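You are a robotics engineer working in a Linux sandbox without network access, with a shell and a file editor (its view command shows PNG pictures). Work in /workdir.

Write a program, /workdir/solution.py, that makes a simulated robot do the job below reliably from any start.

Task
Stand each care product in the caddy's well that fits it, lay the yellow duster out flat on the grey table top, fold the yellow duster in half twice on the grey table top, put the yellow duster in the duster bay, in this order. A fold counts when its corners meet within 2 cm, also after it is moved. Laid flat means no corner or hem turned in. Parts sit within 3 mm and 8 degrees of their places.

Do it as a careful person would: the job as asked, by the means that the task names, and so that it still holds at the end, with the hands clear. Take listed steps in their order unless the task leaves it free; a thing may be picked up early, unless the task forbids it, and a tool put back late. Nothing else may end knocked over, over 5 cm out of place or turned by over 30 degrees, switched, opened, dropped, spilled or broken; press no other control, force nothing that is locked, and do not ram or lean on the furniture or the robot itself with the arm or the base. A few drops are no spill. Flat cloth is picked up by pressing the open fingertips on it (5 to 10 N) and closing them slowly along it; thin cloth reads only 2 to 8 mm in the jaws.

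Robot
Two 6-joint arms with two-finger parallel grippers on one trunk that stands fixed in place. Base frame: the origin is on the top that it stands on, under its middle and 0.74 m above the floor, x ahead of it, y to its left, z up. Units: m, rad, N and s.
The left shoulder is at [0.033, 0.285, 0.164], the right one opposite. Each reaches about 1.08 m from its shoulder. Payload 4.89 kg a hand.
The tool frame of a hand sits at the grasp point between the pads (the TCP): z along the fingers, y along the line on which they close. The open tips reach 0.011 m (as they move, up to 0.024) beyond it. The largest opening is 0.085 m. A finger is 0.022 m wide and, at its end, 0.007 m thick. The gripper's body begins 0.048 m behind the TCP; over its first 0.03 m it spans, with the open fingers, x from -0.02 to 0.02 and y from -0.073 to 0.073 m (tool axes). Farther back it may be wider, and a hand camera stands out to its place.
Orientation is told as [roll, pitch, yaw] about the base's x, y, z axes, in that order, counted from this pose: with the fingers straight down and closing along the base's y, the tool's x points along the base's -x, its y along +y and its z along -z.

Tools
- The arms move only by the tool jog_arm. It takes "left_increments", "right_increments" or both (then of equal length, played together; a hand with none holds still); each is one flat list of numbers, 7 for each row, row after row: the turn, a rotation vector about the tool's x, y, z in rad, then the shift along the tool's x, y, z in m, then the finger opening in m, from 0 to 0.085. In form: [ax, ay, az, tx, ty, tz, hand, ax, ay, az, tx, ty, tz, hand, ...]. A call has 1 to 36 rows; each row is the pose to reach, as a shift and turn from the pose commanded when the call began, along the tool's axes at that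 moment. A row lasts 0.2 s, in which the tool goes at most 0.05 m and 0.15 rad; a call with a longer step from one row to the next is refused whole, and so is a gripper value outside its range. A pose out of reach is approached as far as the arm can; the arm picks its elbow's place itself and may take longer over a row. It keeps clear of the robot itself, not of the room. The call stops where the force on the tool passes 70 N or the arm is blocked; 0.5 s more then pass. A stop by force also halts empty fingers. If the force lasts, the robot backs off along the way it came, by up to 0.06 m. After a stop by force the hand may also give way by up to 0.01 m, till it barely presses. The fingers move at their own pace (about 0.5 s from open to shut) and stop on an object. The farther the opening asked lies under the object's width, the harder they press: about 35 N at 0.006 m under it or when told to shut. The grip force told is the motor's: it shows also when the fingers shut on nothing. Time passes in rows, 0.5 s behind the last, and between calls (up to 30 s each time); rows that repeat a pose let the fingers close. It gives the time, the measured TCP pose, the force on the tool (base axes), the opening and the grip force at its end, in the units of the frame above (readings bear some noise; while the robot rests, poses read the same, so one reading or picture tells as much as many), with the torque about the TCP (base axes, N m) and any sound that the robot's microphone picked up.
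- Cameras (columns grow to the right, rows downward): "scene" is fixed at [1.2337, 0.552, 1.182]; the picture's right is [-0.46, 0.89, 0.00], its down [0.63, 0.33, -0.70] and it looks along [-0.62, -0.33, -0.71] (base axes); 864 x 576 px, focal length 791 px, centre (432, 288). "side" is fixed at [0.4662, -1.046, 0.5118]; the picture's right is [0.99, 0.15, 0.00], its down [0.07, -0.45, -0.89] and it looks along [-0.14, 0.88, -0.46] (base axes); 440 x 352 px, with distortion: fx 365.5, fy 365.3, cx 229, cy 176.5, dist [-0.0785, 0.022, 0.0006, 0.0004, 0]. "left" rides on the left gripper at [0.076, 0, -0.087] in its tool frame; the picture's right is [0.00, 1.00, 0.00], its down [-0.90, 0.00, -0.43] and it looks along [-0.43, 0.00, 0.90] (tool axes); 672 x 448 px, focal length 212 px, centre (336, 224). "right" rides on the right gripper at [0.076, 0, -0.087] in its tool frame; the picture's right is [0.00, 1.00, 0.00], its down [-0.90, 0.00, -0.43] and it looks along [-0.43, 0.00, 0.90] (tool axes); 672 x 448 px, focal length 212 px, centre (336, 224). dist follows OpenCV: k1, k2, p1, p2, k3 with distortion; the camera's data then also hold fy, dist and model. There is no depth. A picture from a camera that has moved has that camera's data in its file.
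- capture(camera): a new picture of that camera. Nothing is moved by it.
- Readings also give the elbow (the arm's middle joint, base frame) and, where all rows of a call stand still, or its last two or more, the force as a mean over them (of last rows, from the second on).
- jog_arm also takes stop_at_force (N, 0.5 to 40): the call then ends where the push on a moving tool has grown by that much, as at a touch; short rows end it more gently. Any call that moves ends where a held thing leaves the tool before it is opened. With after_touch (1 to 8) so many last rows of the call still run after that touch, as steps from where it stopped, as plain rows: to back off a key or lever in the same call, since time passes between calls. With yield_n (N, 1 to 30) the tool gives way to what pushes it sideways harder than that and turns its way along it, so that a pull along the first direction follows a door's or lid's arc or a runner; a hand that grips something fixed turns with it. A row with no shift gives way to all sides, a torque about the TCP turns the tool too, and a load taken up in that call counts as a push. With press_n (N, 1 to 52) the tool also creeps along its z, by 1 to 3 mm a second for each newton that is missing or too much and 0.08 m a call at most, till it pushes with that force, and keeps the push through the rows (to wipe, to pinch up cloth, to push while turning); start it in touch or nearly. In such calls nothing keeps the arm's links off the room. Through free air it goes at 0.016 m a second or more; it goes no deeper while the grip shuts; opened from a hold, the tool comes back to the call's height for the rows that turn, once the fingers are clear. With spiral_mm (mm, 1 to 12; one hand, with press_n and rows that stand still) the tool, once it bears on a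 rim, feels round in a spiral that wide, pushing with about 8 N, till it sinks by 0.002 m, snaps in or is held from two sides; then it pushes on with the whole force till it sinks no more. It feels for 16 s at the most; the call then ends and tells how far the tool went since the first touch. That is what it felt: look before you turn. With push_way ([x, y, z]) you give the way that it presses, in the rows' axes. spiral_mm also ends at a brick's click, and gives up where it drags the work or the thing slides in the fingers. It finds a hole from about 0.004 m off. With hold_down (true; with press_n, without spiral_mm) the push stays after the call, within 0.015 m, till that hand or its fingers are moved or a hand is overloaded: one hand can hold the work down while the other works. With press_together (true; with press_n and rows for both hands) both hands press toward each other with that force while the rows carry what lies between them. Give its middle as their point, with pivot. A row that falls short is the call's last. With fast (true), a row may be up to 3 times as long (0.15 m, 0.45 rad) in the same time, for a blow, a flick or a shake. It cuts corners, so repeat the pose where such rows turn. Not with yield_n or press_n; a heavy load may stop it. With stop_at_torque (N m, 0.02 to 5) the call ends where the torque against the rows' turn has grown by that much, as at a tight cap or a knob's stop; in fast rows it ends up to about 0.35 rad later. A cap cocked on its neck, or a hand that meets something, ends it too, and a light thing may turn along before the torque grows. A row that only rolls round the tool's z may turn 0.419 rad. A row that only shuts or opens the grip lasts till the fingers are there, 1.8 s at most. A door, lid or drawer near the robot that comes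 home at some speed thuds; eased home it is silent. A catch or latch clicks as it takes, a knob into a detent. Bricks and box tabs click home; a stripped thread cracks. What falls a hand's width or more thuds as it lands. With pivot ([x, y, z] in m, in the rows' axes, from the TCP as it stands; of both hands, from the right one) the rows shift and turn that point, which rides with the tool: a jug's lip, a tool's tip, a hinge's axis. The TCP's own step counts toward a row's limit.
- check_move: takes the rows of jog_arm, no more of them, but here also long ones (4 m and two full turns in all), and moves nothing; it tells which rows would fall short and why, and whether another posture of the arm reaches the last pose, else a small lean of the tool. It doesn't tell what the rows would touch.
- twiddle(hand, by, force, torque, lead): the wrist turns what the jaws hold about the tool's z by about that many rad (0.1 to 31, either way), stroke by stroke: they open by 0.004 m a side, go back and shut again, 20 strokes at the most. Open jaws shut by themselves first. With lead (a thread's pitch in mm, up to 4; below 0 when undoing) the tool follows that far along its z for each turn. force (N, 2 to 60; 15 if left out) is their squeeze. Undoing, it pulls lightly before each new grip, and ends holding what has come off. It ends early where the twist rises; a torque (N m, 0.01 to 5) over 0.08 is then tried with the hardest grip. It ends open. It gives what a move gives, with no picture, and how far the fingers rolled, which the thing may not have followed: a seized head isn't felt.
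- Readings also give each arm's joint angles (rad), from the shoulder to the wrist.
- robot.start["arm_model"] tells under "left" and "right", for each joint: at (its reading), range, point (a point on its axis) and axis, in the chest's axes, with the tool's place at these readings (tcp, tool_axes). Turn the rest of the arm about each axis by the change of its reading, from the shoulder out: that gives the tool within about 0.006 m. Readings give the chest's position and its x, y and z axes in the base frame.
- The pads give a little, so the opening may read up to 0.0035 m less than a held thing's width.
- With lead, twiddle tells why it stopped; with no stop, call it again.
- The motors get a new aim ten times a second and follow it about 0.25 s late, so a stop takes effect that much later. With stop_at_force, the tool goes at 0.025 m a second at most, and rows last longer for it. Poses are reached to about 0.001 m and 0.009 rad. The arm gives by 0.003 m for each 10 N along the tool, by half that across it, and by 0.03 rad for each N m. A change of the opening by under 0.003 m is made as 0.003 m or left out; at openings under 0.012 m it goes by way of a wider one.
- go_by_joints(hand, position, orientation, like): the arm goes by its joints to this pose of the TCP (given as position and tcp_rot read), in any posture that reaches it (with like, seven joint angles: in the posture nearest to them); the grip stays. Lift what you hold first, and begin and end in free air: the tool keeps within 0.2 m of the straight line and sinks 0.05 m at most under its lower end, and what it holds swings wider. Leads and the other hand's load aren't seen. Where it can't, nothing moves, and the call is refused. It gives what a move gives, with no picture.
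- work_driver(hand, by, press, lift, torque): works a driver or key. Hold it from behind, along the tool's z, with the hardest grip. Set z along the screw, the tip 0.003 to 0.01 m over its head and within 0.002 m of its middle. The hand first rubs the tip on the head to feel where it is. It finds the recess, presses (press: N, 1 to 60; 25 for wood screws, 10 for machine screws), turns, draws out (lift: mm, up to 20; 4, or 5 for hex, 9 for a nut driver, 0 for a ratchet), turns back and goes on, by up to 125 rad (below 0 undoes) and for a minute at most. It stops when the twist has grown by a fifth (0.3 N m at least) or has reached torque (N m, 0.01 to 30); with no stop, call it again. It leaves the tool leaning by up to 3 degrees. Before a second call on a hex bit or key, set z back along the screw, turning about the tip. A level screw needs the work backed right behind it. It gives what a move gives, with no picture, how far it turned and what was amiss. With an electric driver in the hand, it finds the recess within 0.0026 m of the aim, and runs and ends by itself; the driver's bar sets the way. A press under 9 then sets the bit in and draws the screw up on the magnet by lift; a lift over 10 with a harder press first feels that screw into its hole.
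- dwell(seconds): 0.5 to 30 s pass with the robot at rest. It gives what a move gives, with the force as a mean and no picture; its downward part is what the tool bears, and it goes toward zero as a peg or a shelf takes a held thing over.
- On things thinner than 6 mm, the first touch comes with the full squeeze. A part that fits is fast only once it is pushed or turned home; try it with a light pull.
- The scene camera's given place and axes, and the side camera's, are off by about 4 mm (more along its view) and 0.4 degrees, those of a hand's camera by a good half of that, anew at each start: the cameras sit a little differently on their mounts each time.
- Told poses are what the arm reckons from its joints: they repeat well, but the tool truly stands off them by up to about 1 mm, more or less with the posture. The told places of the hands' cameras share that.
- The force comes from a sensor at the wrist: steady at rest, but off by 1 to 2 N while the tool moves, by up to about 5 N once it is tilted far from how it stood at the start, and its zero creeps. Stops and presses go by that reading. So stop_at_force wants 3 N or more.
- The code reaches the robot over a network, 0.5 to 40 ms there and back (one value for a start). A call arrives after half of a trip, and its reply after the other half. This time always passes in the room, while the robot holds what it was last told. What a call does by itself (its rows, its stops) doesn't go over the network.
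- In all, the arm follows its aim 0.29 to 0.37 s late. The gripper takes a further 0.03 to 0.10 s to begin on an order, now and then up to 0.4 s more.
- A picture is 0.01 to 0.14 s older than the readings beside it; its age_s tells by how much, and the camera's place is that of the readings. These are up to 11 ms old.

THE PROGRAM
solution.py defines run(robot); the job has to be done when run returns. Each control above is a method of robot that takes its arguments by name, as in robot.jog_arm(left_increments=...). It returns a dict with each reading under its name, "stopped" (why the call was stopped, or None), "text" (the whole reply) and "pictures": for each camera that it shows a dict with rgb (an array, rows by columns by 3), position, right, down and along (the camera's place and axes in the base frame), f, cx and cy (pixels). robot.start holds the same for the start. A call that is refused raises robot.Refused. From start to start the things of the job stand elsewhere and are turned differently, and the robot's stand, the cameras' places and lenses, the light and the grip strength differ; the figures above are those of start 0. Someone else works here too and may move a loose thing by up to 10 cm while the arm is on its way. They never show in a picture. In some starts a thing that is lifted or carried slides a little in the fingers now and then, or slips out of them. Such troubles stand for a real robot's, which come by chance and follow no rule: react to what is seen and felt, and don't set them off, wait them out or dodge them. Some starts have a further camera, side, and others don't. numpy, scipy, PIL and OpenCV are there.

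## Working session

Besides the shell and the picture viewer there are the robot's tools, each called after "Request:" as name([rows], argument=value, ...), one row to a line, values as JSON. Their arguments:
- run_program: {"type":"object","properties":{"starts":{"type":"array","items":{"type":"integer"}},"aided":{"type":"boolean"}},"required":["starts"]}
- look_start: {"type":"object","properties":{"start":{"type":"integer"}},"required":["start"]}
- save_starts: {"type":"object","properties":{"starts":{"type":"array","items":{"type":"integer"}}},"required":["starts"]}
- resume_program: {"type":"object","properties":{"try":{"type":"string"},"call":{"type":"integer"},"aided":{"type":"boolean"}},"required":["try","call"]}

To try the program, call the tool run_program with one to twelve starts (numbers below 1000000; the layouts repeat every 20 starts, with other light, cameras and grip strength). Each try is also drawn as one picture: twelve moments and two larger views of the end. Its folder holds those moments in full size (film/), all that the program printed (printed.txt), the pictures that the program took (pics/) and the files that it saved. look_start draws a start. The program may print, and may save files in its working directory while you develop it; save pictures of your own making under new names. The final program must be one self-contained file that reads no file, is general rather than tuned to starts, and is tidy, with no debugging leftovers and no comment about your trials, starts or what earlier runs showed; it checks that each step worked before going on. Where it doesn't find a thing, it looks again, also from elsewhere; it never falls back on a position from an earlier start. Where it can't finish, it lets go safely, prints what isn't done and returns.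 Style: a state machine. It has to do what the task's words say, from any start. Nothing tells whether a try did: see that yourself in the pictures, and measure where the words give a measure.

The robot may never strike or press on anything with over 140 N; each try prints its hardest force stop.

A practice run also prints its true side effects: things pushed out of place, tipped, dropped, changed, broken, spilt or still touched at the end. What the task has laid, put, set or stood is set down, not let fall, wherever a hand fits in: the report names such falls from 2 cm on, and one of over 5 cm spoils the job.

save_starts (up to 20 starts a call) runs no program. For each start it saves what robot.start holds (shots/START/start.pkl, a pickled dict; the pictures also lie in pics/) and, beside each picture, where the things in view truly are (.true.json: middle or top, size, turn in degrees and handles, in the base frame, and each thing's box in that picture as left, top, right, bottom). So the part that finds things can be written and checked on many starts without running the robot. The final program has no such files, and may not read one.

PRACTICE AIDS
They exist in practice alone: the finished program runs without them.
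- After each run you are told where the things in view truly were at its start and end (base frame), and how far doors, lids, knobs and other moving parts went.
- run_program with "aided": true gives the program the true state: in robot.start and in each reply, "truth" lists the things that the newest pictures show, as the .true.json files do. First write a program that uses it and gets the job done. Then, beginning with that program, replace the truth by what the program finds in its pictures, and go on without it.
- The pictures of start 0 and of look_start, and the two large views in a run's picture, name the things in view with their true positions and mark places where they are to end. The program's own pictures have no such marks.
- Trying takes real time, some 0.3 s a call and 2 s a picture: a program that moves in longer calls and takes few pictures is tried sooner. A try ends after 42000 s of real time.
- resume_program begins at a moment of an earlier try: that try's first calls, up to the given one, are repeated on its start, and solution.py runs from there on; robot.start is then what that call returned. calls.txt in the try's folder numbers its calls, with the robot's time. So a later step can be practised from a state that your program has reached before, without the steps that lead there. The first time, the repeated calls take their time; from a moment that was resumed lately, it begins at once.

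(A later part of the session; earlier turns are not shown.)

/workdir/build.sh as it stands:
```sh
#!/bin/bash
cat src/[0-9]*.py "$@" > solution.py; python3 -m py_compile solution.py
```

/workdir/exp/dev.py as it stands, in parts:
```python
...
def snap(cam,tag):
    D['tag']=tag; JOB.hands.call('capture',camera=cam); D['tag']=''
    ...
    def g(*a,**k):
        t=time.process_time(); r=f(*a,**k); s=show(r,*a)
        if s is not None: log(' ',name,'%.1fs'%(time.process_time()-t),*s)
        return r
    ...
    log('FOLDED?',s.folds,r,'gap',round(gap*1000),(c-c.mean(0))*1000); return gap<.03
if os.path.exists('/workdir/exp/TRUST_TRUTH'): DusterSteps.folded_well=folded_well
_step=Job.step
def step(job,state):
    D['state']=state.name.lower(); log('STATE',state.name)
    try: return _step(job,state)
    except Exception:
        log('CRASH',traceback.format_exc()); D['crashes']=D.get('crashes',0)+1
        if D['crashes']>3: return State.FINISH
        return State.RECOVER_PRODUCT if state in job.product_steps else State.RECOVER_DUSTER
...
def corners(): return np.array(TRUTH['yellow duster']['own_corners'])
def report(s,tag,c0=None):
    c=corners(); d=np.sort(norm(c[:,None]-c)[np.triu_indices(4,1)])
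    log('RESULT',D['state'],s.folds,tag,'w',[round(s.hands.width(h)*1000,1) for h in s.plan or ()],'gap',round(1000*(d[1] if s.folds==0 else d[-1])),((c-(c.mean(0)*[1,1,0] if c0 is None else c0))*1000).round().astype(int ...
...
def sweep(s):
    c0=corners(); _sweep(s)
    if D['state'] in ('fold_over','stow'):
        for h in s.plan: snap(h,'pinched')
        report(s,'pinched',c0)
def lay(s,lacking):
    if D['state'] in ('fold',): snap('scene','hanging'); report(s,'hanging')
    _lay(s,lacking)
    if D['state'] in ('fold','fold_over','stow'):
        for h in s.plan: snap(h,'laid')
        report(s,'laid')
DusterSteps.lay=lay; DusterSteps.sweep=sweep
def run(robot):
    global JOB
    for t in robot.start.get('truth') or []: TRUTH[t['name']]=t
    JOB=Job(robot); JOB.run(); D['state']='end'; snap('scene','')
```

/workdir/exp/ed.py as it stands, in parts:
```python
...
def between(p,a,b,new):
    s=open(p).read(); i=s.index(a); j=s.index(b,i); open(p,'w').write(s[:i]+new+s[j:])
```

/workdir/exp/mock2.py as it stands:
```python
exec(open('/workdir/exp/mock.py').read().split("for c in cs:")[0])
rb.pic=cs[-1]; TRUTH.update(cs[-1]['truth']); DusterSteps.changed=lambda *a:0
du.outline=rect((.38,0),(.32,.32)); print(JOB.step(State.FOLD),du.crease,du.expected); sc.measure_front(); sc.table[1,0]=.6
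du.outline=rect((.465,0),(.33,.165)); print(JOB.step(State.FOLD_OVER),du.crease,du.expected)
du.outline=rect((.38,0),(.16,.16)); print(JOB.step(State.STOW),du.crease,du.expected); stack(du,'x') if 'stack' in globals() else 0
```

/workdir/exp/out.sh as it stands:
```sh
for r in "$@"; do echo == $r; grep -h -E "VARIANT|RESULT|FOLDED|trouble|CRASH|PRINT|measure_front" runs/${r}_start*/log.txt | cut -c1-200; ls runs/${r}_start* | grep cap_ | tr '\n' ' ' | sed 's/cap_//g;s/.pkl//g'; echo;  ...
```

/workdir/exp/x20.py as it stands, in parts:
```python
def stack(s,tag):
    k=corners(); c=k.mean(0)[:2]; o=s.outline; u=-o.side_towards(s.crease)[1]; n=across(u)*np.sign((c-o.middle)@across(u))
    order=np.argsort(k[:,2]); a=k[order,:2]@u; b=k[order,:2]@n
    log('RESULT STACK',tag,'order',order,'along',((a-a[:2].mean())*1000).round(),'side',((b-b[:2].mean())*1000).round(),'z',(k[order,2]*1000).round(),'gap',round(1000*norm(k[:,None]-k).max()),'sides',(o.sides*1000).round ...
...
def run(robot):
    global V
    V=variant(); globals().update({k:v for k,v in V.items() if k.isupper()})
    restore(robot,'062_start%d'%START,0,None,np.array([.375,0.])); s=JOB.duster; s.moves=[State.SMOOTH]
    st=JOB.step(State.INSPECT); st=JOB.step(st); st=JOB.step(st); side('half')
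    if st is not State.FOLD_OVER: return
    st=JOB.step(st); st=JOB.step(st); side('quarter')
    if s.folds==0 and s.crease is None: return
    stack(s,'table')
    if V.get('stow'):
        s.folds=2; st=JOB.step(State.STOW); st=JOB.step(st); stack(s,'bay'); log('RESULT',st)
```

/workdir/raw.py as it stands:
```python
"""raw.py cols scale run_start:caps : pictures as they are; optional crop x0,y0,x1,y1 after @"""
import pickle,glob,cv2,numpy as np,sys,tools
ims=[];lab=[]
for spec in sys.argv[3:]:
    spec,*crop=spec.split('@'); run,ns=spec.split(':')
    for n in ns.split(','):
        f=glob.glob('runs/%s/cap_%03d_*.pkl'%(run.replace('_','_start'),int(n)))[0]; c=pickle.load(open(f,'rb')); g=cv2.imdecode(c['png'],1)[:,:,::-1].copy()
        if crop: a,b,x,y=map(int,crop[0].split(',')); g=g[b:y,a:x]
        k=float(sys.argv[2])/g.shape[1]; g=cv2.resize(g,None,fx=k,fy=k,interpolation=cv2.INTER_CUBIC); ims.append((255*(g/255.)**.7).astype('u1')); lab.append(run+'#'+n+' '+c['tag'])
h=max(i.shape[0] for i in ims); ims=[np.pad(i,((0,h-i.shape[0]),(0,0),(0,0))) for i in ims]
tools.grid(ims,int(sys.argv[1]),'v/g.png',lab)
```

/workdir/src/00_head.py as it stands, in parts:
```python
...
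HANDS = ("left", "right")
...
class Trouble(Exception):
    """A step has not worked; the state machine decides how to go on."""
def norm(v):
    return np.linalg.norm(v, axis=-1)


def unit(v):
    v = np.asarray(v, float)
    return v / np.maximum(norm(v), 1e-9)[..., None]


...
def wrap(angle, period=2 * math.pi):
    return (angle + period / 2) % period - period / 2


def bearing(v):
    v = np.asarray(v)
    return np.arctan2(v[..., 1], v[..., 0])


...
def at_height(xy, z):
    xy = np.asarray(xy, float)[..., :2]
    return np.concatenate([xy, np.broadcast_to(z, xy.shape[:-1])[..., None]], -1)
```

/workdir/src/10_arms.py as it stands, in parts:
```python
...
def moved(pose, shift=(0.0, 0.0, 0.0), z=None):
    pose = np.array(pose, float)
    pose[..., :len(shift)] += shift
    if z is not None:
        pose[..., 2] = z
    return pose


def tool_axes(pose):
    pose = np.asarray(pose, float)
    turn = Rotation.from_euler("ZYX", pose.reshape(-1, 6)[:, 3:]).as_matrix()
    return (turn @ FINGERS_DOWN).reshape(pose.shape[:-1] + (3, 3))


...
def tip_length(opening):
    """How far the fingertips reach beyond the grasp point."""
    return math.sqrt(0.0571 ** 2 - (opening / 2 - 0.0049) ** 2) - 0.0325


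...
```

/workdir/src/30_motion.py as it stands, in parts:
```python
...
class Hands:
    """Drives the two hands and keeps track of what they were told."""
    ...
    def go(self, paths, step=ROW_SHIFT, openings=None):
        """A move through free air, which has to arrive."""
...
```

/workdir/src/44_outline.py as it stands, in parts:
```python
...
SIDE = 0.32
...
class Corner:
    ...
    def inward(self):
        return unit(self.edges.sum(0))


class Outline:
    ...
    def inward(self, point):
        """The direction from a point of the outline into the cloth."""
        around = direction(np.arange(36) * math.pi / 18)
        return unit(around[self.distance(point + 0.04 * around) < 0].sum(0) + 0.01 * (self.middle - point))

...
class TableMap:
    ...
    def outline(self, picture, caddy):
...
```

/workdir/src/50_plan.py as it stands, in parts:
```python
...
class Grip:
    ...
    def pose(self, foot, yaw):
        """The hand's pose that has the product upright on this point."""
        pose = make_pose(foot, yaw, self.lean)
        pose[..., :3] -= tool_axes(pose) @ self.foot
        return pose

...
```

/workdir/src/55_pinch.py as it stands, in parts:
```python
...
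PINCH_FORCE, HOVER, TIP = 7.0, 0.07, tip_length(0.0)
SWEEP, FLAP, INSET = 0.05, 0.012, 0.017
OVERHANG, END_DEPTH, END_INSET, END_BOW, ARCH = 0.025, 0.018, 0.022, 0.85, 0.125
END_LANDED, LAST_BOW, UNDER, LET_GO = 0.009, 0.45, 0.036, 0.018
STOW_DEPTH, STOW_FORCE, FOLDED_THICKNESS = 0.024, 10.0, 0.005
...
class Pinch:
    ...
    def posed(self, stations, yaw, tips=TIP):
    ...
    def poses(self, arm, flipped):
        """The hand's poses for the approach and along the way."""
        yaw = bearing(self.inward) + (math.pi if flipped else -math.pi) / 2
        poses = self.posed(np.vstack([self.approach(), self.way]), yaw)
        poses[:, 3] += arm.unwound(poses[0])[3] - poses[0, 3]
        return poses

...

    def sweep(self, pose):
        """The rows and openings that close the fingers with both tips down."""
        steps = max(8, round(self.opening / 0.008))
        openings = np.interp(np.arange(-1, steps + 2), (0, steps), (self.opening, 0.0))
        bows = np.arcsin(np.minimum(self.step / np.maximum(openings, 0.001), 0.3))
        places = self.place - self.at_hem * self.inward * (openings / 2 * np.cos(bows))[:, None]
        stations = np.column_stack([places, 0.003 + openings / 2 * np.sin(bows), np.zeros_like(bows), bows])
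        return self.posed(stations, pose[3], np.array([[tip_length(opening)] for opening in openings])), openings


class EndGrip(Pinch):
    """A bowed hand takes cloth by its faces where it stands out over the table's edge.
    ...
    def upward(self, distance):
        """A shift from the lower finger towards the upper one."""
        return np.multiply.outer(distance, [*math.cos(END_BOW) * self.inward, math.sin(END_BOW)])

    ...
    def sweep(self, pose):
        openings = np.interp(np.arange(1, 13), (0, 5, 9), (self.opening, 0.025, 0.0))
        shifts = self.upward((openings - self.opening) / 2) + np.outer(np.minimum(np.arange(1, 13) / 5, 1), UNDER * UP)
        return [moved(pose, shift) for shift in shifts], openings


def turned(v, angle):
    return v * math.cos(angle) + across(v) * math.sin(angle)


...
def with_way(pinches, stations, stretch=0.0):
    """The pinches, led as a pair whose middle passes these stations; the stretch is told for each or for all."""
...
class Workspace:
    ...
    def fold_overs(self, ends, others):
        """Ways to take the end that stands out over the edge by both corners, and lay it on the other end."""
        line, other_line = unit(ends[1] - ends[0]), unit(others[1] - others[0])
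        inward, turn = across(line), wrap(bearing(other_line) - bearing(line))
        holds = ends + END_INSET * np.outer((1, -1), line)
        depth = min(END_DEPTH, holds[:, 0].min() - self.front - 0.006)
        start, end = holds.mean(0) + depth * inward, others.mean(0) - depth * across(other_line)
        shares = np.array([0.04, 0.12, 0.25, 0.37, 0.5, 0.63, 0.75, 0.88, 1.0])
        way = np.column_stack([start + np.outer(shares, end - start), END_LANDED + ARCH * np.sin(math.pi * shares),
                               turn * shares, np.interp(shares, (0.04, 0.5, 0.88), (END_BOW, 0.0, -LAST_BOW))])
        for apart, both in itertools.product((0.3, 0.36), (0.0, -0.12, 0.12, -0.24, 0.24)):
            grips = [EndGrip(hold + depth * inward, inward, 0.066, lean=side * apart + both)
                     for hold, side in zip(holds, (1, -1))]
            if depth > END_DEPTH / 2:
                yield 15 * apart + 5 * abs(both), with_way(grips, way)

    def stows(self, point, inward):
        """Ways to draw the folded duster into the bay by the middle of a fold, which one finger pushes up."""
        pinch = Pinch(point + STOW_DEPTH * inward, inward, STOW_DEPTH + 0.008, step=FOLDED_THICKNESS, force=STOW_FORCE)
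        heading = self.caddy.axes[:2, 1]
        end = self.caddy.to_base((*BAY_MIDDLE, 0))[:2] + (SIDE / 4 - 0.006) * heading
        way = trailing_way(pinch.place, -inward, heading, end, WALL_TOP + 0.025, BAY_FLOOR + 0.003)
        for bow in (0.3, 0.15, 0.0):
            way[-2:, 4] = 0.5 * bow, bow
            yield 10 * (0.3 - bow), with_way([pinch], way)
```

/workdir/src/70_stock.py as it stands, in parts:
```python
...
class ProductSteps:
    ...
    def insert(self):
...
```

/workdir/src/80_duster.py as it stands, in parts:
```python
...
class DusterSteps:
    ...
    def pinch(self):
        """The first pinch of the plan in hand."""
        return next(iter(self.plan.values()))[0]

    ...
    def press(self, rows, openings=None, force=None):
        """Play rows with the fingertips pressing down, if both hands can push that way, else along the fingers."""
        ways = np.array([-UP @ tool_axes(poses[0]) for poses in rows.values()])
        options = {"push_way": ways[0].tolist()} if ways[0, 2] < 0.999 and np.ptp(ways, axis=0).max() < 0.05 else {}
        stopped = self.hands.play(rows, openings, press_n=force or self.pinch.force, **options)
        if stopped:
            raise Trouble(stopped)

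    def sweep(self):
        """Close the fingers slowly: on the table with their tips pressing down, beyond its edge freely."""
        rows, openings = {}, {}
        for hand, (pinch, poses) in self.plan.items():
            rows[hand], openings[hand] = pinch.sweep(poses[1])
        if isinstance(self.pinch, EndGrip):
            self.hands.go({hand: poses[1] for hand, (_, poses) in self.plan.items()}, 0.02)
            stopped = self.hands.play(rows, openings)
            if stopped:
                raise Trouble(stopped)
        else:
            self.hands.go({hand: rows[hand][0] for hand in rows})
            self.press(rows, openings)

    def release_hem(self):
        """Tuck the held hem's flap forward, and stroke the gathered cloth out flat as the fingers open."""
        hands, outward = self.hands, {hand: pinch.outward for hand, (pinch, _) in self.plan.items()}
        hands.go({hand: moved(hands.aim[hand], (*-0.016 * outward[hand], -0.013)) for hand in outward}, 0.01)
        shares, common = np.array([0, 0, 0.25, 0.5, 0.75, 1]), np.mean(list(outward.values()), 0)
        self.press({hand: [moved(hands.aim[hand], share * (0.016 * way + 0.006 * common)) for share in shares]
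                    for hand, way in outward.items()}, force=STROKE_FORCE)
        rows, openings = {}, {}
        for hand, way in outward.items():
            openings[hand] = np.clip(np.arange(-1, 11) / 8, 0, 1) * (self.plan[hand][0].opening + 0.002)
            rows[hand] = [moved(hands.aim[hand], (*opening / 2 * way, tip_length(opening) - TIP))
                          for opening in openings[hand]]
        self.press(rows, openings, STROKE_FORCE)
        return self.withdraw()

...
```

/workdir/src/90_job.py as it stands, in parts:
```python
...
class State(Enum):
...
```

View /workdir/v/g.png

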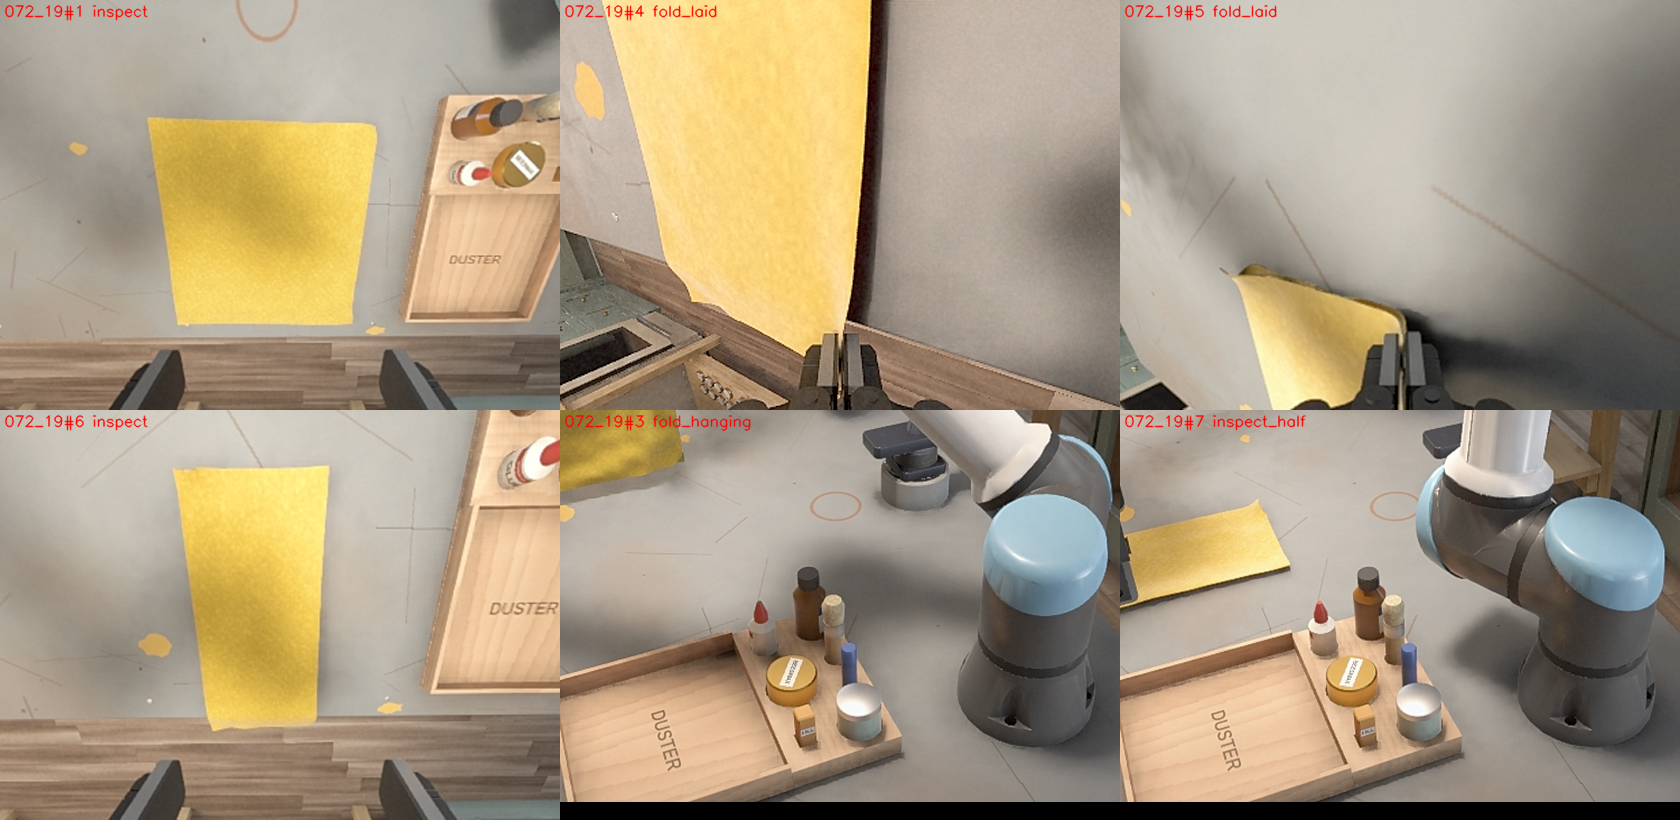

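```bash
cd /workdir; python3 - <<'EOF'
import sys; sys.path.insert(0,'/workdir/exp'); from ed import *
P='src/55_pinch.py'; D='src/80_duster.py'
between(P,"    def sweep(self, pose):\n        openings = np.interp(np.arange(1, 13)","def turned(v, angle):",'''    def sweep(self, poses):
        rows, fingers = np.arange(13), tool_axes(poses[2])[:, 2]
        openings = np.interp(rows, (0, 6, 10), (self.opening, 0.025, 0.0))
        outward, down = np.interp(rows, (0, 3, 6), (0.0, BULGE, 0.0)), np.interp(rows, (0, 6), (UNDER, 0.0))
        shifts = self.upward(openings / 2) - at_height(np.outer(outward, self.inward), down)
        return [moved(poses[2], shift + (TIP - tip_length(opening)) * fingers)
                for shift, opening in zip(shifts, openings)], openings


''')
sub(P,[("    def sweep(self, pose):\n","    def sweep(self, poses):\n"),("return self.posed(stations, pose[3],","return self.posed(stations, poses[1, 3],"),
("END_LANDED, LAST_BOW, UNDER, LET_GO = 0.009, 0.45, 0.036, 0.018","END_LANDED, LAST_BOW, UNDER, LET_GO, BULGE = 0.009, 0.45, 0.046, 0.018, 0.004"),
("OVERHANG, END_DEPTH, END_INSET, END_BOW, ARCH = 0.025, 0.018, 0.022,","OVERHANG, END_INSET, END_BOW, ARCH = 0.021, 0.022,")])
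between(P,"        line, other_line = unit(ends[1]","        shares = np.array([0.04",'''        line, inward = unit(others[1] - others[0]), unit((others - ends).sum(0))
        ends, others = (pair + END_INSET * np.outer((1, -1), line) for pair in (ends, others))
        holds = ends + np.outer((self.front + 0.005 - ends[:, 0]) / inward[0], inward)
        depths = SIDE + 0.006 - norm(holds - others)
        goals = others - np.outer(depths, inward)
        start, end, turn = holds.mean(0), goals.mean(0), wrap(bearing(goals[1] - goals[0]) - bearing(holds[1] - holds[0]))
''')
between(P,"            grips = [EndGrip(","    def stows(",'''            grips = [EndGrip(hold, inward, 0.078, lean=side * apart + both) for hold, side in zip(holds, (1, -1))]
            if depths.min() > 0.007:
                yield 15 * apart + 5 * abs(both), with_way(grips, way)

''')
between(D,"            rows[hand], openings[hand] = pinch.sweep(","    def release_hem",'''            rows[hand], openings[hand] = pinch.sweep(poses)
        self.hands.go({hand: rows[hand][0] for hand in rows}, 0.03)
        if not isinstance(self.pinch, EndGrip):
            self.press(rows, openings)
        elif self.hands.play(rows, openings):
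            raise Trouble("the fingers have met the table's edge")

''')
sub('exp/x20.py',[("def run(robot):","""_play=Hands.play
def play(H,rows,openings=None,**o):
    if D['state']=='fold_over' and V.get('look') and len(rows['left'])==13 and openings and openings['left'][-1]==0:
        for a,b in ((0,1),(1,4),(4,7)):
            _play(H,{h:rows[h][a:b] for h in rows},{h:openings[h][a:b] for h in rows})
            for h in HANDS: snap(h,'under')
        return _play(H,{h:rows[h][7:] for h in rows},{h:openings[h][7:] for h in rows})
    return _play(H,rows,openings,**o)
Hands.play=play
def run(robot):"""),("    if s.folds==0 and s.crease is None: return\n","    if norm(corners()[:,None]-corners()).max()>.1: return\n")])
EOF
printf "stow=1,look=1\n" > exp/queue.txt; ./build.sh exp/dev.py exp/res.py exp/x20.py; sed -i 's/^rb.pic=cs\[-1\]/V={"look":1}; rb.pic=cs[-1]/; s/rect((.465,0)/rect((.46,0)/' exp/mock2.py; PYTHONPATH=$PYTHONPATH:/workdir python3 exp/mock2.py; grep -A18 "STATE FOLD_OVER" /tmp/mock_start4/log.txt | grep -v cap | cut -c1-120
```

```text
State.INSPECT [-0.  1.] [0.461      0.01877127]
State.INSPECT [ 1. -0.] [ 3.71865281e-01 -5.55111512e-17]
State.INSPECT [0. 1.] [0.442     0.4776447]
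[14.3 c8] STATE FOLD_OVER
[14.3 c8]   best_plan 0.0s [[right, [0.605, -0.059], [-1.0, 0.0], 0.3, [0.6225, -0.0662, 0.0228, 1.3425, -0.1963, 0.8726
[17.8 c9]   jog 15   l [0.6531, 0.0662, 0.0577, -1.3425, -0.1963, -0.8726] w 0.078 F [0.0, 0.0, 0.0] r [0.6531, -0.0662,
[18.9 c11]   jog 3   l [0.5888, 0.0629, 0.0012, -1.3425, -0.1963, -0.8726] w 0.078 F [0.0, 0.0, 0.0] r [0.5888, -0.0629,
[22.0 c12]   jog 13   l [0.6225, 0.0662, 0.0249, -1.3425, -0.1963, -0.8726] w 0.002 F [0.0, 0.0, 0.0] r [0.6225, -0.0662
[23.5 c13]   jog 5   l [0.5421, 0.0662, 0.1264, -1.4338, -0.2677, -0.4804] w 0.002 F [0.0, 0.0, 0.0] r [0.5421, -0.0662,
[23.5 c13]   draw_taut 0.0s [[0.0, 0.0, 0.0], [0.0, 0.0, 0.0]]
[26.8 c14]   jog 14   l [0.3019, 0.0662, 0.0381, -1.7045, -0.2693, 0.4681] w 0.002 F [0.0, 0.0, 0.0] r [0.3019, -0.0662,
[28.5 c15]   jog 6   l [0.2719, 0.0662, 0.0381, -1.7045, -0.2693, 0.4681] w 0.018 F [0.0, 0.0, 0.0] r [0.2719, -0.0662, 
[29.6 c16]   jog 3   l [0.2386, 0.0898, 0.1069, -1.7045, -0.2693, 0.4681] w 0.018 F [0.0, 0.0, 0.0] r [0.2386, -0.0898, 
[29.6 c16] PRINT State.INSPECT [1.0, -0.0] [0.3719, -0.0]
[29.6 c16] STATE STOW
[29.6 c16]   best_plan 0.1s [[left, [0.435, 0.0], [-1.0, 0.0], 0.0, [0.435, 0.0, 0.0244, -1.5708, 0.0, 0.0], [0.442, 0.5
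[32.9 c17]   jog 14   l [0.451, 0.0, 0.0965, -1.5708, 0.0, -0.0] w 0.032 F [0.0, 0.0, 0.0] r [0.5, -0.5, 0.4021, 0.0, -0
[34.0 c19]   jog 3   l [0.4545, 0.0, 0.0319, -1.5708, 0.0, -0.1569] w 0.032 F [0.0, 0.0, 0.0]
[36.7 c20]   jog 11 {'press_n': 10.0, 'push_way': [0.0, 0.15625, 0.9877175393299442]}  l [0.4423, 0.0, 0.0305, -1.5708, 
[38.8 c21]   jog 8   l [0.4885, 0.0093, 0.0869, -1.0295, 0.0, 0.0] w 0.002 F [0.0, 0.0, 0.0]
```

```bash
cd /workdir; sed -i 's/np.interp(rows, (0, 3, 6), (0.0, BULGE, 0.0))/np.interp(rows, (0, 3, 5, 7), (0.002, BULGE, 0.004, 0.0))/; s/0.046, 0.018, 0.004/0.046, 0.018, 0.005/' src/55_pinch.py; ./build.sh exp/dev.py exp/res.py exp/x20.py
```

```text
(no output)
```

Request:
resume_program(try="062_start19", call=172, aided=true)

```text
start 19: the program ran to its end; ended at 344 s after 19 calls; force stops 0; side effects: none; picture: runs/073_start19/film.png
truly, at the start (base frame, m): oak oil bottle middle [0.39, -0.302, 0.053], turned -90.0 degrees; touch-up paint pot middle [0.503, -0.133, 0.03], turned -31.0 degrees; wax brush middle [0.332, -0.246, 0.053], turned 77.0 degrees; scratch pen middle [0.276, -0.241, 0.038], turned 125.0 degrees; beeswax tin middle [0.123, -0.178, 0.022], turned 69.0 degrees; glue bottle middle [0.195, -0.288, 0.044], turned 85.0 degrees; wax filler stick middle [0.469, -0.42, 0.03], turned -134.0 degrees; yellow duster middle [0.408, -0.003, 0.016], its own corners [[0.422, -0.109, 0.001], [0.369, 0.0, 0.001], [0.432, 0.117, 0.001], [0.494, -0.067, 0.001]], 32% lying open; grey table top top [0.25, 0.0, 0.0], turned 90.0 degrees; duster bay top [0.442, 0.33, 0.006], turned 90.0 degrees; oak caddy middle [0.385, 0.33, 0.017], turned 90.0 degrees
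truly, at the end (base frame, m): oak oil bottle middle [0.251, 0.249, 0.059], turned -89.0 degrees; touch-up paint pot middle [0.255, 0.408, 0.036], turned -30.0 degrees; wax brush middle [0.242, 0.305, 0.059], turned 18.0 degrees; scratch pen middle [0.242, 0.349, 0.044], turned 6.0 degrees; beeswax tin middle [0.302, 0.33, 0.028], turned 55.0 degrees; glue bottle middle [0.311, 0.256, 0.05], turned 39.0 degrees; wax filler stick middle [0.313, 0.403, 0.036], turned -180.0 degrees; yellow duster middle [0.46, -0.015, 0.002], its own corners [[0.298, -0.091, 0.017], [0.303, -0.082, 0.01], [0.614, -0.091, -0.011], [0.624, -0.092, -0.002]], 53% lying open; grey table top top [0.25, 0.0, 0.0], turned 90.0 degrees; duster bay top [0.442, 0.33, 0.006], turned 90.0 degrees; oak caddy middle [0.385, 0.33, 0.017], turned 90.0 degrees
```

```bash
cd /workdir; bash exp/out.sh 073; grep -A26 "STATE FOLD_OVER" runs/073*/log.txt | grep jog | cut -c1-230
```

```text
== 073
[0.0 c0] VARIANT stow=1,look=1
[317.9 c2]   measure_front 0.0s 0.6005
[333.3 c8] RESULT fold 0 hanging w [2.2, 2.2] gap 12 [[-164, -4, 26], [-157, -3, 36], [160, 9, 25], [161, -1, 25]]
[336.5 c11] RESULT fold 0 laid w [2.2, 2.2] gap 14 [[-162, -2, 17], [-158, 6, 10], [155, -3, -10], [163, -3, 1]]
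[343.3 c15] FOLDED? 1 True gap 13 [[-161.75, -2.0, 13.5], [-156.75, 7.0, 6.5], [154.25, -2.0, -14.5], [164.25, -3.0, -5.5]]
[343.3 c17] CRASH Traceback (most recent call last):
001_inspect 002_fold 003_fold_hanging 004_fold_laid 005_fold_laid 006_inspect 007_inspect_half 008_inspect_half 009_recover_duster_quarter 010_recover_duster_quarter 
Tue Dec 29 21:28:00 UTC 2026
```

```bash
cd /workdir; grep -A22 CRASH runs/073*/log.txt | cut -c1-200; python3 raw.py 3 560 073_19:5@180,150,420,330 073_19:6@220,30,420,260 073_19:7@150,200,330,350
```

```text
[343.3 c17] CRASH Traceback (most recent call last):
  File "solution.py", line 2507, in step
    try: return _step(job,state)
                ~~~~~^^^^^^^^^^^
  File "solution.py", line 2405, in step
    return {**self.product_steps, **self.duster_steps}[state]()
           ~~~~~~~~~~~~~~~~~~~~~~~~~~~~~~~~~~~~~~~~~~~~~~~~~~^^
  File "solution.py", line 2219, in fold_over
    self.carry(list(self.space.fold_overs(ends, self.outline.side_towards(inward)[0][::-1])))
    ~~~~~~~~~~^^^^^^^^^^^^^^^^^^^^^^^^^^^^^^^^^^^^^^^^^^^^^^^^^^^^^^^^^^^^^^^^^^^^^^^^^^^^^^^
  File "solution.py", line 2249, in carry
    self.approach(options)
    ~~~~~~~~~~~~~^^^^^^^^^
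  File "solution.py", line 2240, in approach
    hands.arrange({hand: poses[0] for hand, (_, poses) in plan.items()}, things,
    ~~~~~~~~~~~~~^^^^^^^^^^^^^^^^^^^^^^^^^^^^^^^^^^^^^^^^^^^^^^^^^^^^^^^^^^^^^^^
                  {hand: pinch.opening for hand, (pinch, _) in plan.items()})
                  ^^^^^^^^^^^^^^^^^^^^^^^^^^^^^^^^^^^^^^^^^^^^^^^^^^^^^^^^^^^
  File "solution.py", line 643, in arrange
    self.go(goals, openings=openings)
    ~~~~~~~^^^^^^^^^^^^^^^^^^^^^^^^^^
  File "solution.py", line 560, in go
    stopped = self.move(paths, step, openings)
```

View /workdir/v/g.png

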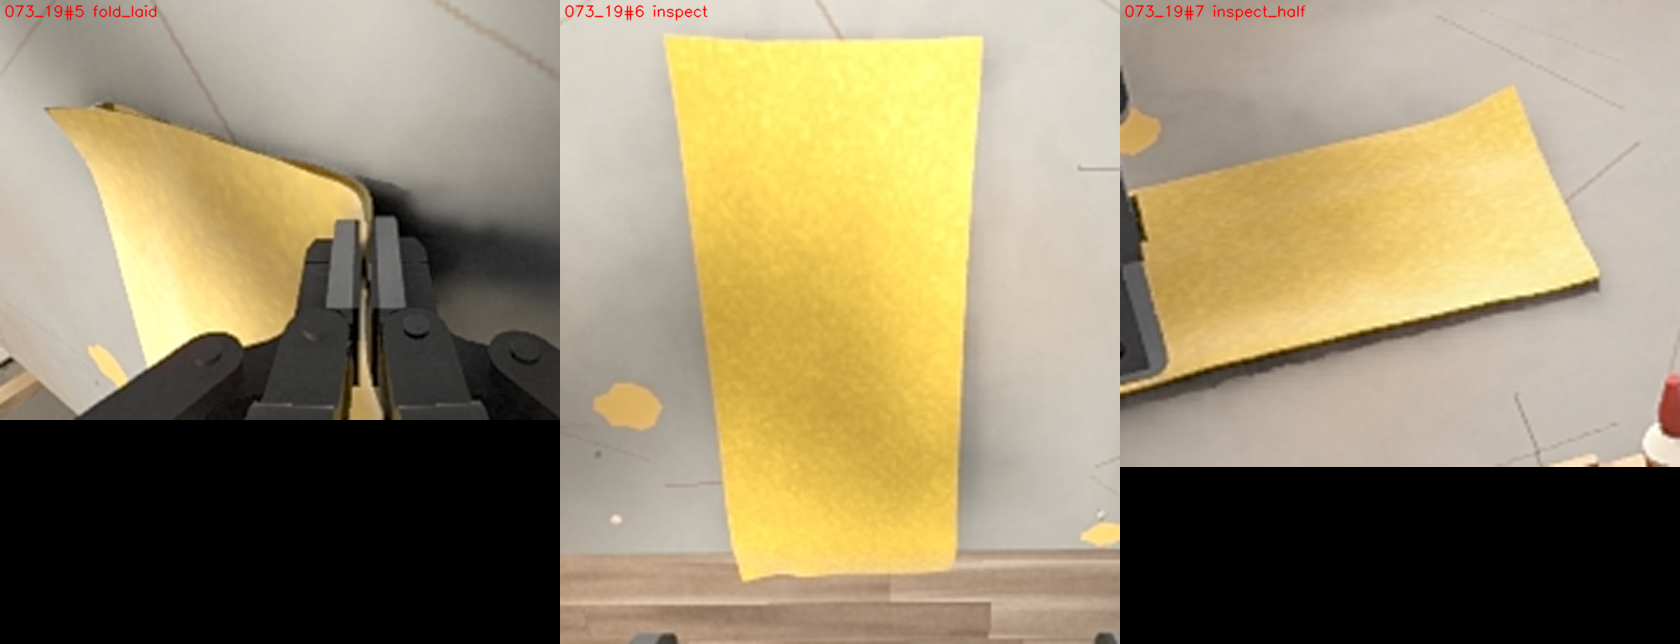

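```bash
cd /workdir; sed -i "s/len(rows\['left'\])==13 and openings and openings\['left'\]\[-1\]==0/openings and np.ndim(openings['left']) and len(openings['left'])==13/" exp/x20.py; printf "stow=1,look=1\n" > exp/queue.txt; ./build.sh exp/dev.py exp/res.py exp/x20.py; sed -i "s/^Job.step=lambda.*/Job.step=lambda j,st:(D.update(state=st.name.lower()),log('STATE',st.name),_step(j,st))[2]/" exp/mock.py;  PYTHONPATH=$PYTHONPATH:/workdir python3 exp/mock2.py; grep -c under /tmp/mock_start4/log.txt
```

```text
State.INSPECT [-0.  1.] [0.461      0.01877127]
State.INSPECT [ 1. -0.] [ 3.71865281e-01 -5.55111512e-17]
State.INSPECT [0. 1.] [0.442     0.4776447]
6
```

Request:
resume_program(try="062_start19", call=172, aided=true)

```text
start 19: the program ran to its end; ended at 398 s after 56 calls; force stops 0; side effects: none; picture: runs/074_start19/film.png
truly, at the start (base frame, m): oak oil bottle middle [0.39, -0.302, 0.053], turned -90.0 degrees; touch-up paint pot middle [0.503, -0.133, 0.03], turned -31.0 degrees; wax brush middle [0.332, -0.246, 0.053], turned 77.0 degrees; scratch pen middle [0.276, -0.241, 0.038], turned 125.0 degrees; beeswax tin middle [0.123, -0.178, 0.022], turned 69.0 degrees; glue bottle middle [0.195, -0.288, 0.044], turned 85.0 degrees; wax filler stick middle [0.469, -0.42, 0.03], turned -134.0 degrees; yellow duster middle [0.408, -0.003, 0.016], its own corners [[0.422, -0.109, 0.001], [0.369, 0.0, 0.001], [0.432, 0.117, 0.001], [0.494, -0.067, 0.001]], 32% lying open; grey table top top [0.25, 0.0, 0.0], turned 90.0 degrees; duster bay top [0.442, 0.33, 0.006], turned 90.0 degrees; oak caddy middle [0.385, 0.33, 0.017], turned 90.0 degrees
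truly, at the end (base frame, m): oak oil bottle middle [0.251, 0.249, 0.059], turned -89.0 degrees; touch-up paint pot middle [0.255, 0.408, 0.036], turned -30.0 degrees; wax brush middle [0.242, 0.305, 0.059], turned 18.0 degrees; scratch pen middle [0.242, 0.349, 0.044], turned 6.0 degrees; beeswax tin middle [0.302, 0.33, 0.028], turned 55.0 degrees; glue bottle middle [0.311, 0.256, 0.05], turned 39.0 degrees; wax filler stick middle [0.313, 0.403, 0.036], turned -180.0 degrees; yellow duster middle [0.444, 0.338, 0.01], its own corners [[0.516, 0.256, 0.013], [0.509, 0.255, 0.011], [0.541, 0.292, 0.011], [0.514, 0.251, 0.012]], 28% lying open; grey table top top [0.25, 0.0, 0.0], turned 90.0 degrees; duster bay top [0.442, 0.33, 0.006], turned 90.0 degrees; oak caddy middle [0.385, 0.33, 0.017], turned 90.0 degrees
The fold is not true, so the duster is opened again.
```

```bash
cd /workdir; bash exp/out.sh 074; grep -A26 "STATE FOLD_OVER" runs/074*/log.txt | grep jog | cut -c1-230
```

```text
== 074
[0.0 c0] VARIANT stow=1,look=1
[317.9 c2]   measure_front 0.0s 0.6005
[336.4 c8] RESULT fold 0 hanging w [2.2, 2.2] gap 11 [[-164, -5, 25], [-158, -4, 34], [159, 10, 26], [161, -1, 26]]
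[339.6 c11] RESULT fold 0 laid w [2.2, 2.2] gap 18 [[-162, -5, 13], [-158, 12, 11], [155, -4, -10], [163, -4, 1]]
[346.1 c15] FOLDED? 1 True gap 18 [[-161.0, -5.0, 10.5], [-157.0, 12.0, 8.5], [154.0, -3.0, -13.5], [164.0, -4.0, -5.5]]
[358.5 c32] RESULT fold_over 1 pinched w [2.2, 2.2] gap 320 [[5, -4, -1], [2, -5, 0], [-3, 1, 21], [0, 3, 25]]
[363.8 c36] RESULT fold_over 1 laid w [2.2, 2.2] gap 27 [[-4, -7, 11], [-3, 10, 10], [7, -2, 22], [0, 0, 35]]
[366.0 c39] RESULT fold_over 1 released w [18.5, 18.5] gap 17 [[5, -5, 8], [1, 6, 6], [6, -1, 14], [-10, 1, 12]]
[371.0 c42] FOLDED? 2 True gap 18 [[4.25, -4.5, 0.25], [0.25, 4.5, -0.75], [5.25, -0.5, 5.25], [-9.75, 0.5, -4.75]]
[371.0 c44] RESULT STACK table order [3, 1, 0, 2] along [-5.0, 5.0, 8.0, 9.0] side [1.0, -1.0, 8.0, 5.0] z [1.0, 5.0, 6.0, 11.0] gap 18 sides [170.0, 170.0, 165.0, 166.0] dent 9 top 0.026
[379.9 c49] RESULT stow 2 pinched w [5.9] gap 39 [[-3, -2, 0], [-2, -2, -1], [22, -14, -6], [0, -3, 2]]
[387.6 c52] RESULT stow 2 laid w [3.3] gap 50 [[-4, -7, 13], [-11, -8, 11], [21, 29, 10], [-7, -12, 13]]
[398.1 c56] FOLDED? 2 False gap 49 [[-4.0, -7.5, 1.25], [-11.0, -8.5, -0.75], [21.0, 28.5, -0.75], [-6.0, -12.5, 0.25]]
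[398.1 c56] PRINT The fold is not true, so the duster is opened again.
[398.1 c56] RESULT STACK bay order [1, 2, 3, 0] along [-19.0, 19.0, -23.0, -18.0] side [-16.0, 16.0, -11.0, -9.0] z [11.0, 11.0, 12.0, 13.0] gap 49 sides [179.0, 162.0, 170.0, 170.0] dent 12 top 0.025
[398.1 c56] RESULT State.HANG
001_inspect 002_fold 003_fold_hanging 004_fold_laid 005_fold_laid 006_inspect 007_inspect_half 008_inspect_half 009_fold_over 010_fold_over_under 011_fold_over_under 012_fold_over_under 013_fold_over_under 014_fold_over_under 015_fold_over_under 016_fold_over_pinched 017_fold_over_pinched 018_fold_over_laid 019_fold_over_laid 020_fold_over_released 021_fold_over_released 022_inspect 023_inspect_quarter 024_inspect_quarter 025_stow 026_stow_pinched 027_stow_laid 028_inspect 
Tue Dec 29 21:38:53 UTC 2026
[350.4 c18]   jog 13   l [0.653, 0.0558, 0.0536, -1.337, -0.197, -0.874] w 0.0784 F [0.8, -3.1, -2.5] r [0.6538, -0.0797, 0.0531, 1.349, -0.199, 0.878] w 0.0781 F [-0.6, 0.6, 0.0]
[352.0 c20]   jog 3   l [0.5907, 0.0528, -0.0025, -1.335, -0.197, -0.874] w 0.0784 F [1.1, -3.0, -2.5] r [0.5913, -0.077, -0.0025, 1.348, -0.199, 0.879] w 0.0781 F [-0.1, 0.2, 0.3]
[352.9 c21]   jog 1   l [0.5905, 0.053, -0.0025, -1.335, -0.197, -0.874] w 0.0784 F [1.1, -2.9, -2.4] r [0.5912, -0.0765, -0.0026, 1.349, -0.199, 0.878] w 0.0781 F [-0.1, 0.5, 0.0]
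[354.4 c24]   jog 3   l [0.6077, 0.0549, 0.0154, -1.337, -0.198, -0.873] w 0.0522 F [0.9, -2.4, -2.8] r [0.6082, -0.0789, 0.0148, 1.349, -0.199, 0.878] w 0.0522 F [-0.5, 0.7, -0.1]
[356.4 c27]   jog 3   l [0.6156, 0.0565, 0.0304, -1.335, -0.198, -0.873] w 0.0248 F [0.7, -2.7, -2.5] r [0.616, -0.0795, 0.03, 1.347, -0.199, 0.878] w 0.0248 F [-0.4, 0.4, -0.4]
[358.5 c30]   jog 6   l [0.6219, 0.0557, 0.0218, -1.335, -0.195, -0.876] w 0.0022 F [-0.2, -3.4, -0.2] r [0.6233, -0.0798, 0.0213, 1.347, -0.197, 0.881] w 0.0022 F [-1.1, 0.6, 2.8]
[360.3 c33]   jog 5   l [0.5431, 0.0553, 0.1226, -1.426, -0.265, -0.483] w 0.0022 F [0.0, -1.7, -1.6] r [0.5439, -0.0804, 0.1225, 1.433, -0.27, 0.487] w 0.0022 F [-0.1, 0.5, -0.5]
[363.8 c34]   jog 14   l [0.307, 0.0541, 0.0348, -1.701, -0.27, 0.471] w 0.0022 F [-0.4, 1.4, 2.6] r [0.3067, -0.0809, 0.0348, 1.705, -0.274, -0.464] w 0.0022 F [0.6, 0.4, 1.5]
[366.0 c37]   jog 6   l [0.2777, 0.0541, 0.0348, -1.701, -0.27, 0.471] w 0.0185 F [-0.7, 1.3, 1.0] r [0.277, -0.0816, 0.0355, 1.705, -0.274, -0.466] w 0.0185 F [0.8, 0.2, 1.3]
```

```bash
cd /workdir; python3 raw.py 4 450 074_19:10,12,14,16,11,13,15,17,18,19,20,21@186,120,486,360; cp v/g.png v/a.png; python3 raw.py 4 450 074_19:22@220,30,420,260 074_19:23@130,200,330,350 074_19:24@60,60,330,260 074_19:26@186,120,486,360; python3 -c "
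import cv2,numpy as np
a,b=cv2.imread('v/a.png'),cv2.imread('v/g.png'); cv2.imwrite('v/g.png',np.vstack([a,b]))"
```

```text
(no output)
```

View /workdir/v/g.png

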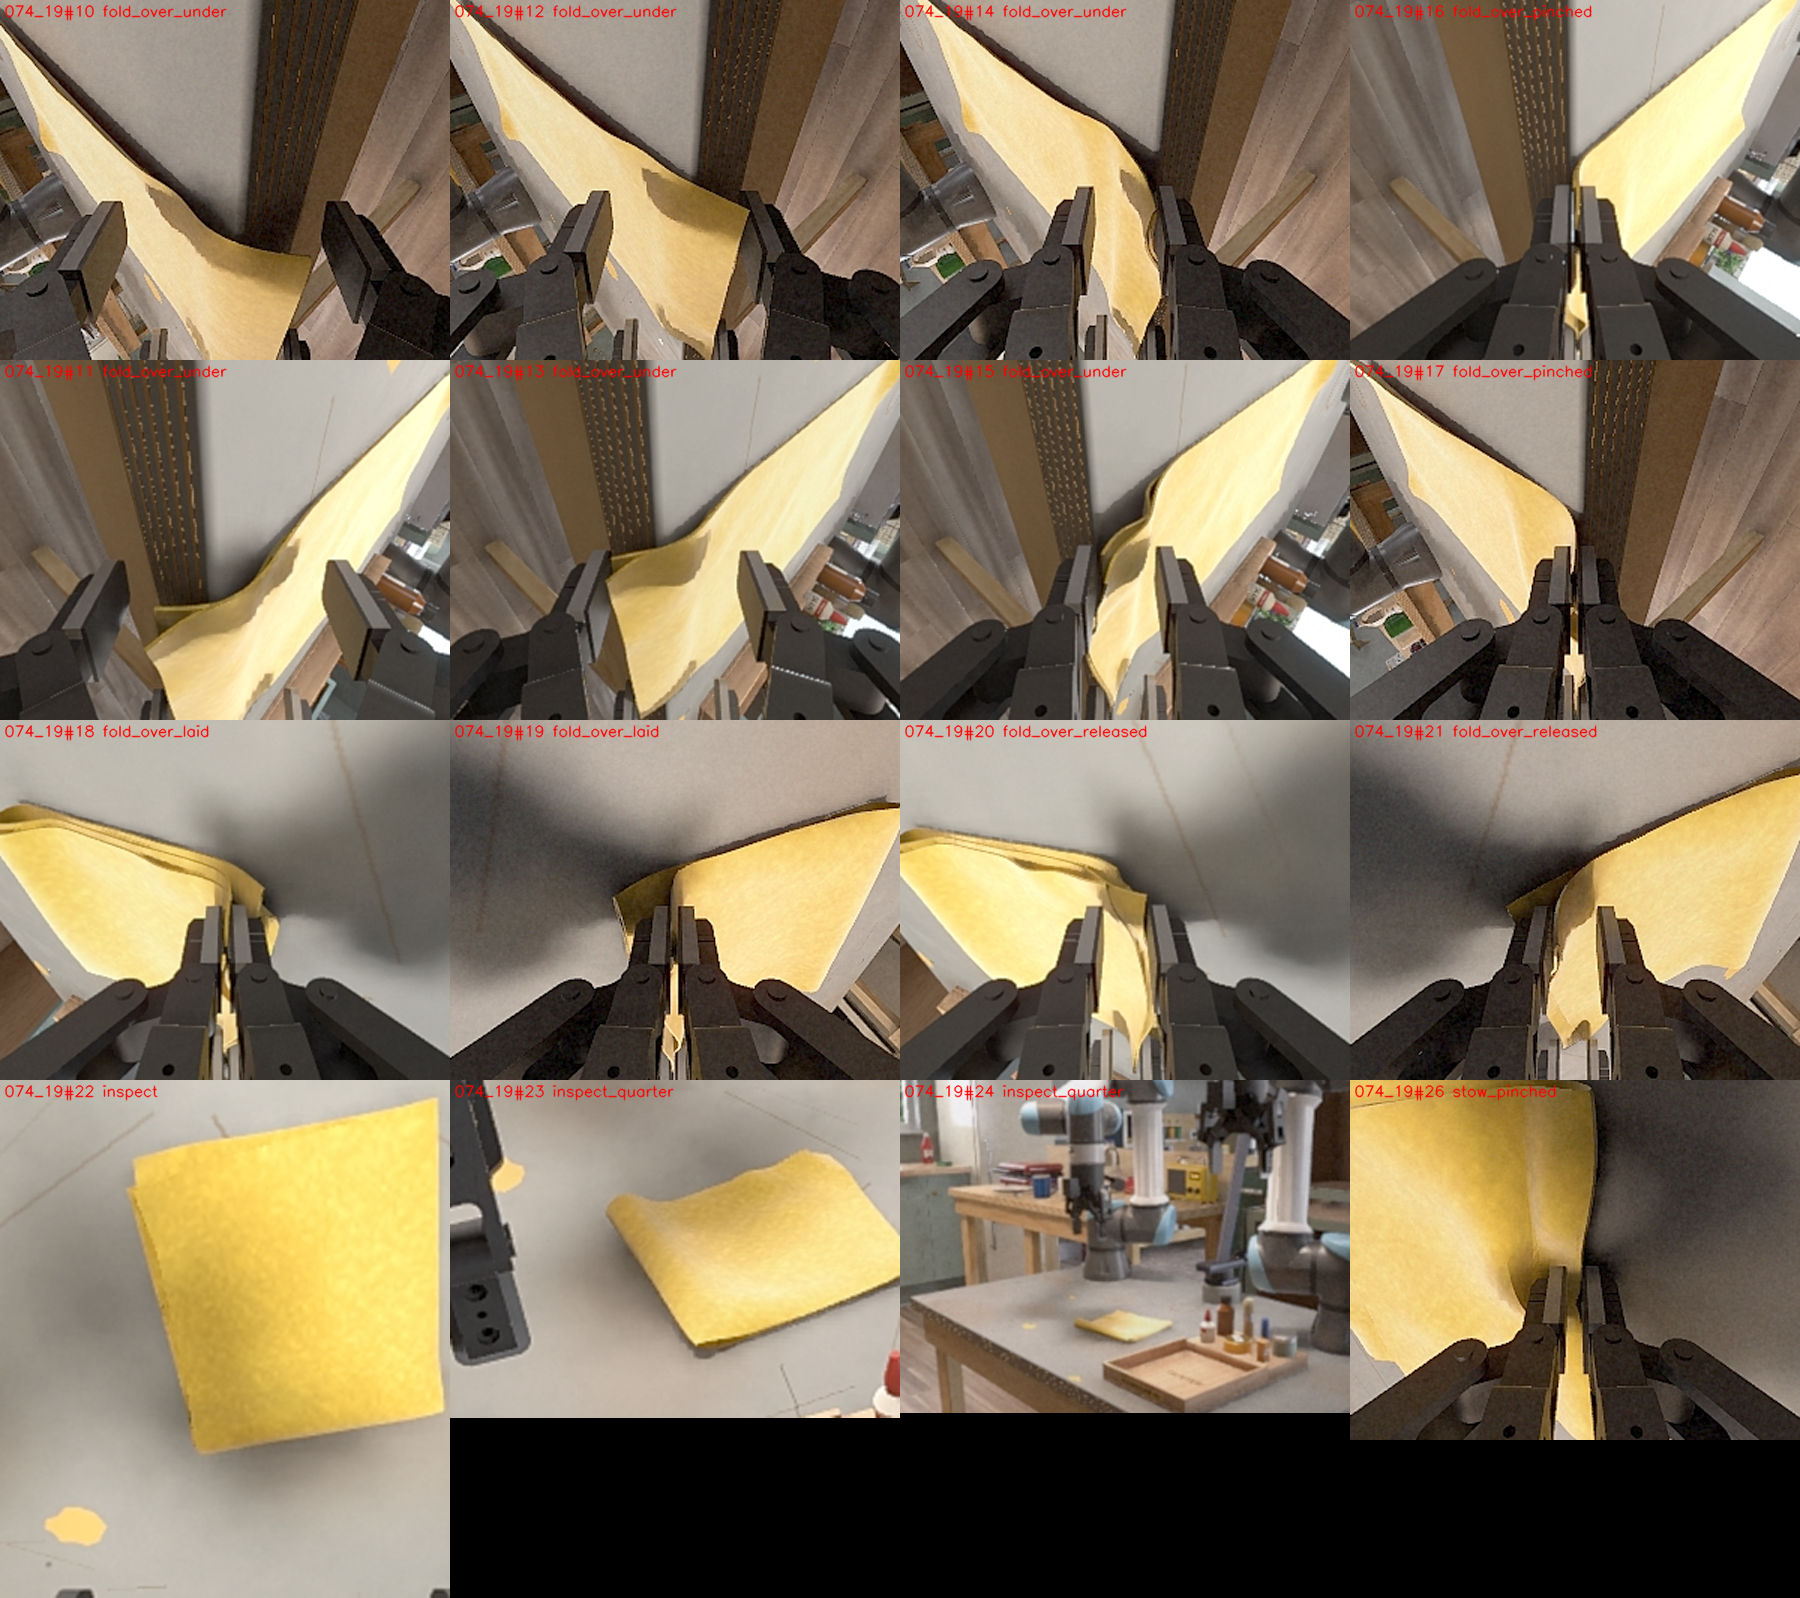

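```bash
cd /workdir; python3 - <<'EOF'
import sys; sys.path.insert(0,'/workdir/exp'); from ed import *
sub('exp/x20.py',[("        s.folds=2; st=JOB.step(State.STOW); st=JOB.step(st); stack(s,'bay')",
"""        s.folds=2; s.crease=np.array([0,1.]); s.outline.frame=s.outline.frame+(V.get('dx',0),0); st=JOB.step(State.STOW); st=JOB.step(st); s.crease=np.array([1.,0]); stack(s,'bay')""")])
sub('exp/dev.py',[("""    if D['state'] in ('fold',): snap('scene','hanging'); report(s,'hanging')""","""    if D['state'] in ('stow',): snap('scene','hanging'); report(s,'hanging')"""),
("""    if D['state'] in ('fold','fold_over','stow'):
        for h in s.plan: snap(h,'laid')""","""    if D['state'] in ('fold_over','stow'):
        for h in s.plan: snap(h,'laid')""")])
EOF
printf "stow=1,dx=-.012,BULGE=.007\n" > exp/queue.txt; ./build.sh exp/dev.py exp/res.py exp/x20.py
```

```text
(no output)
```

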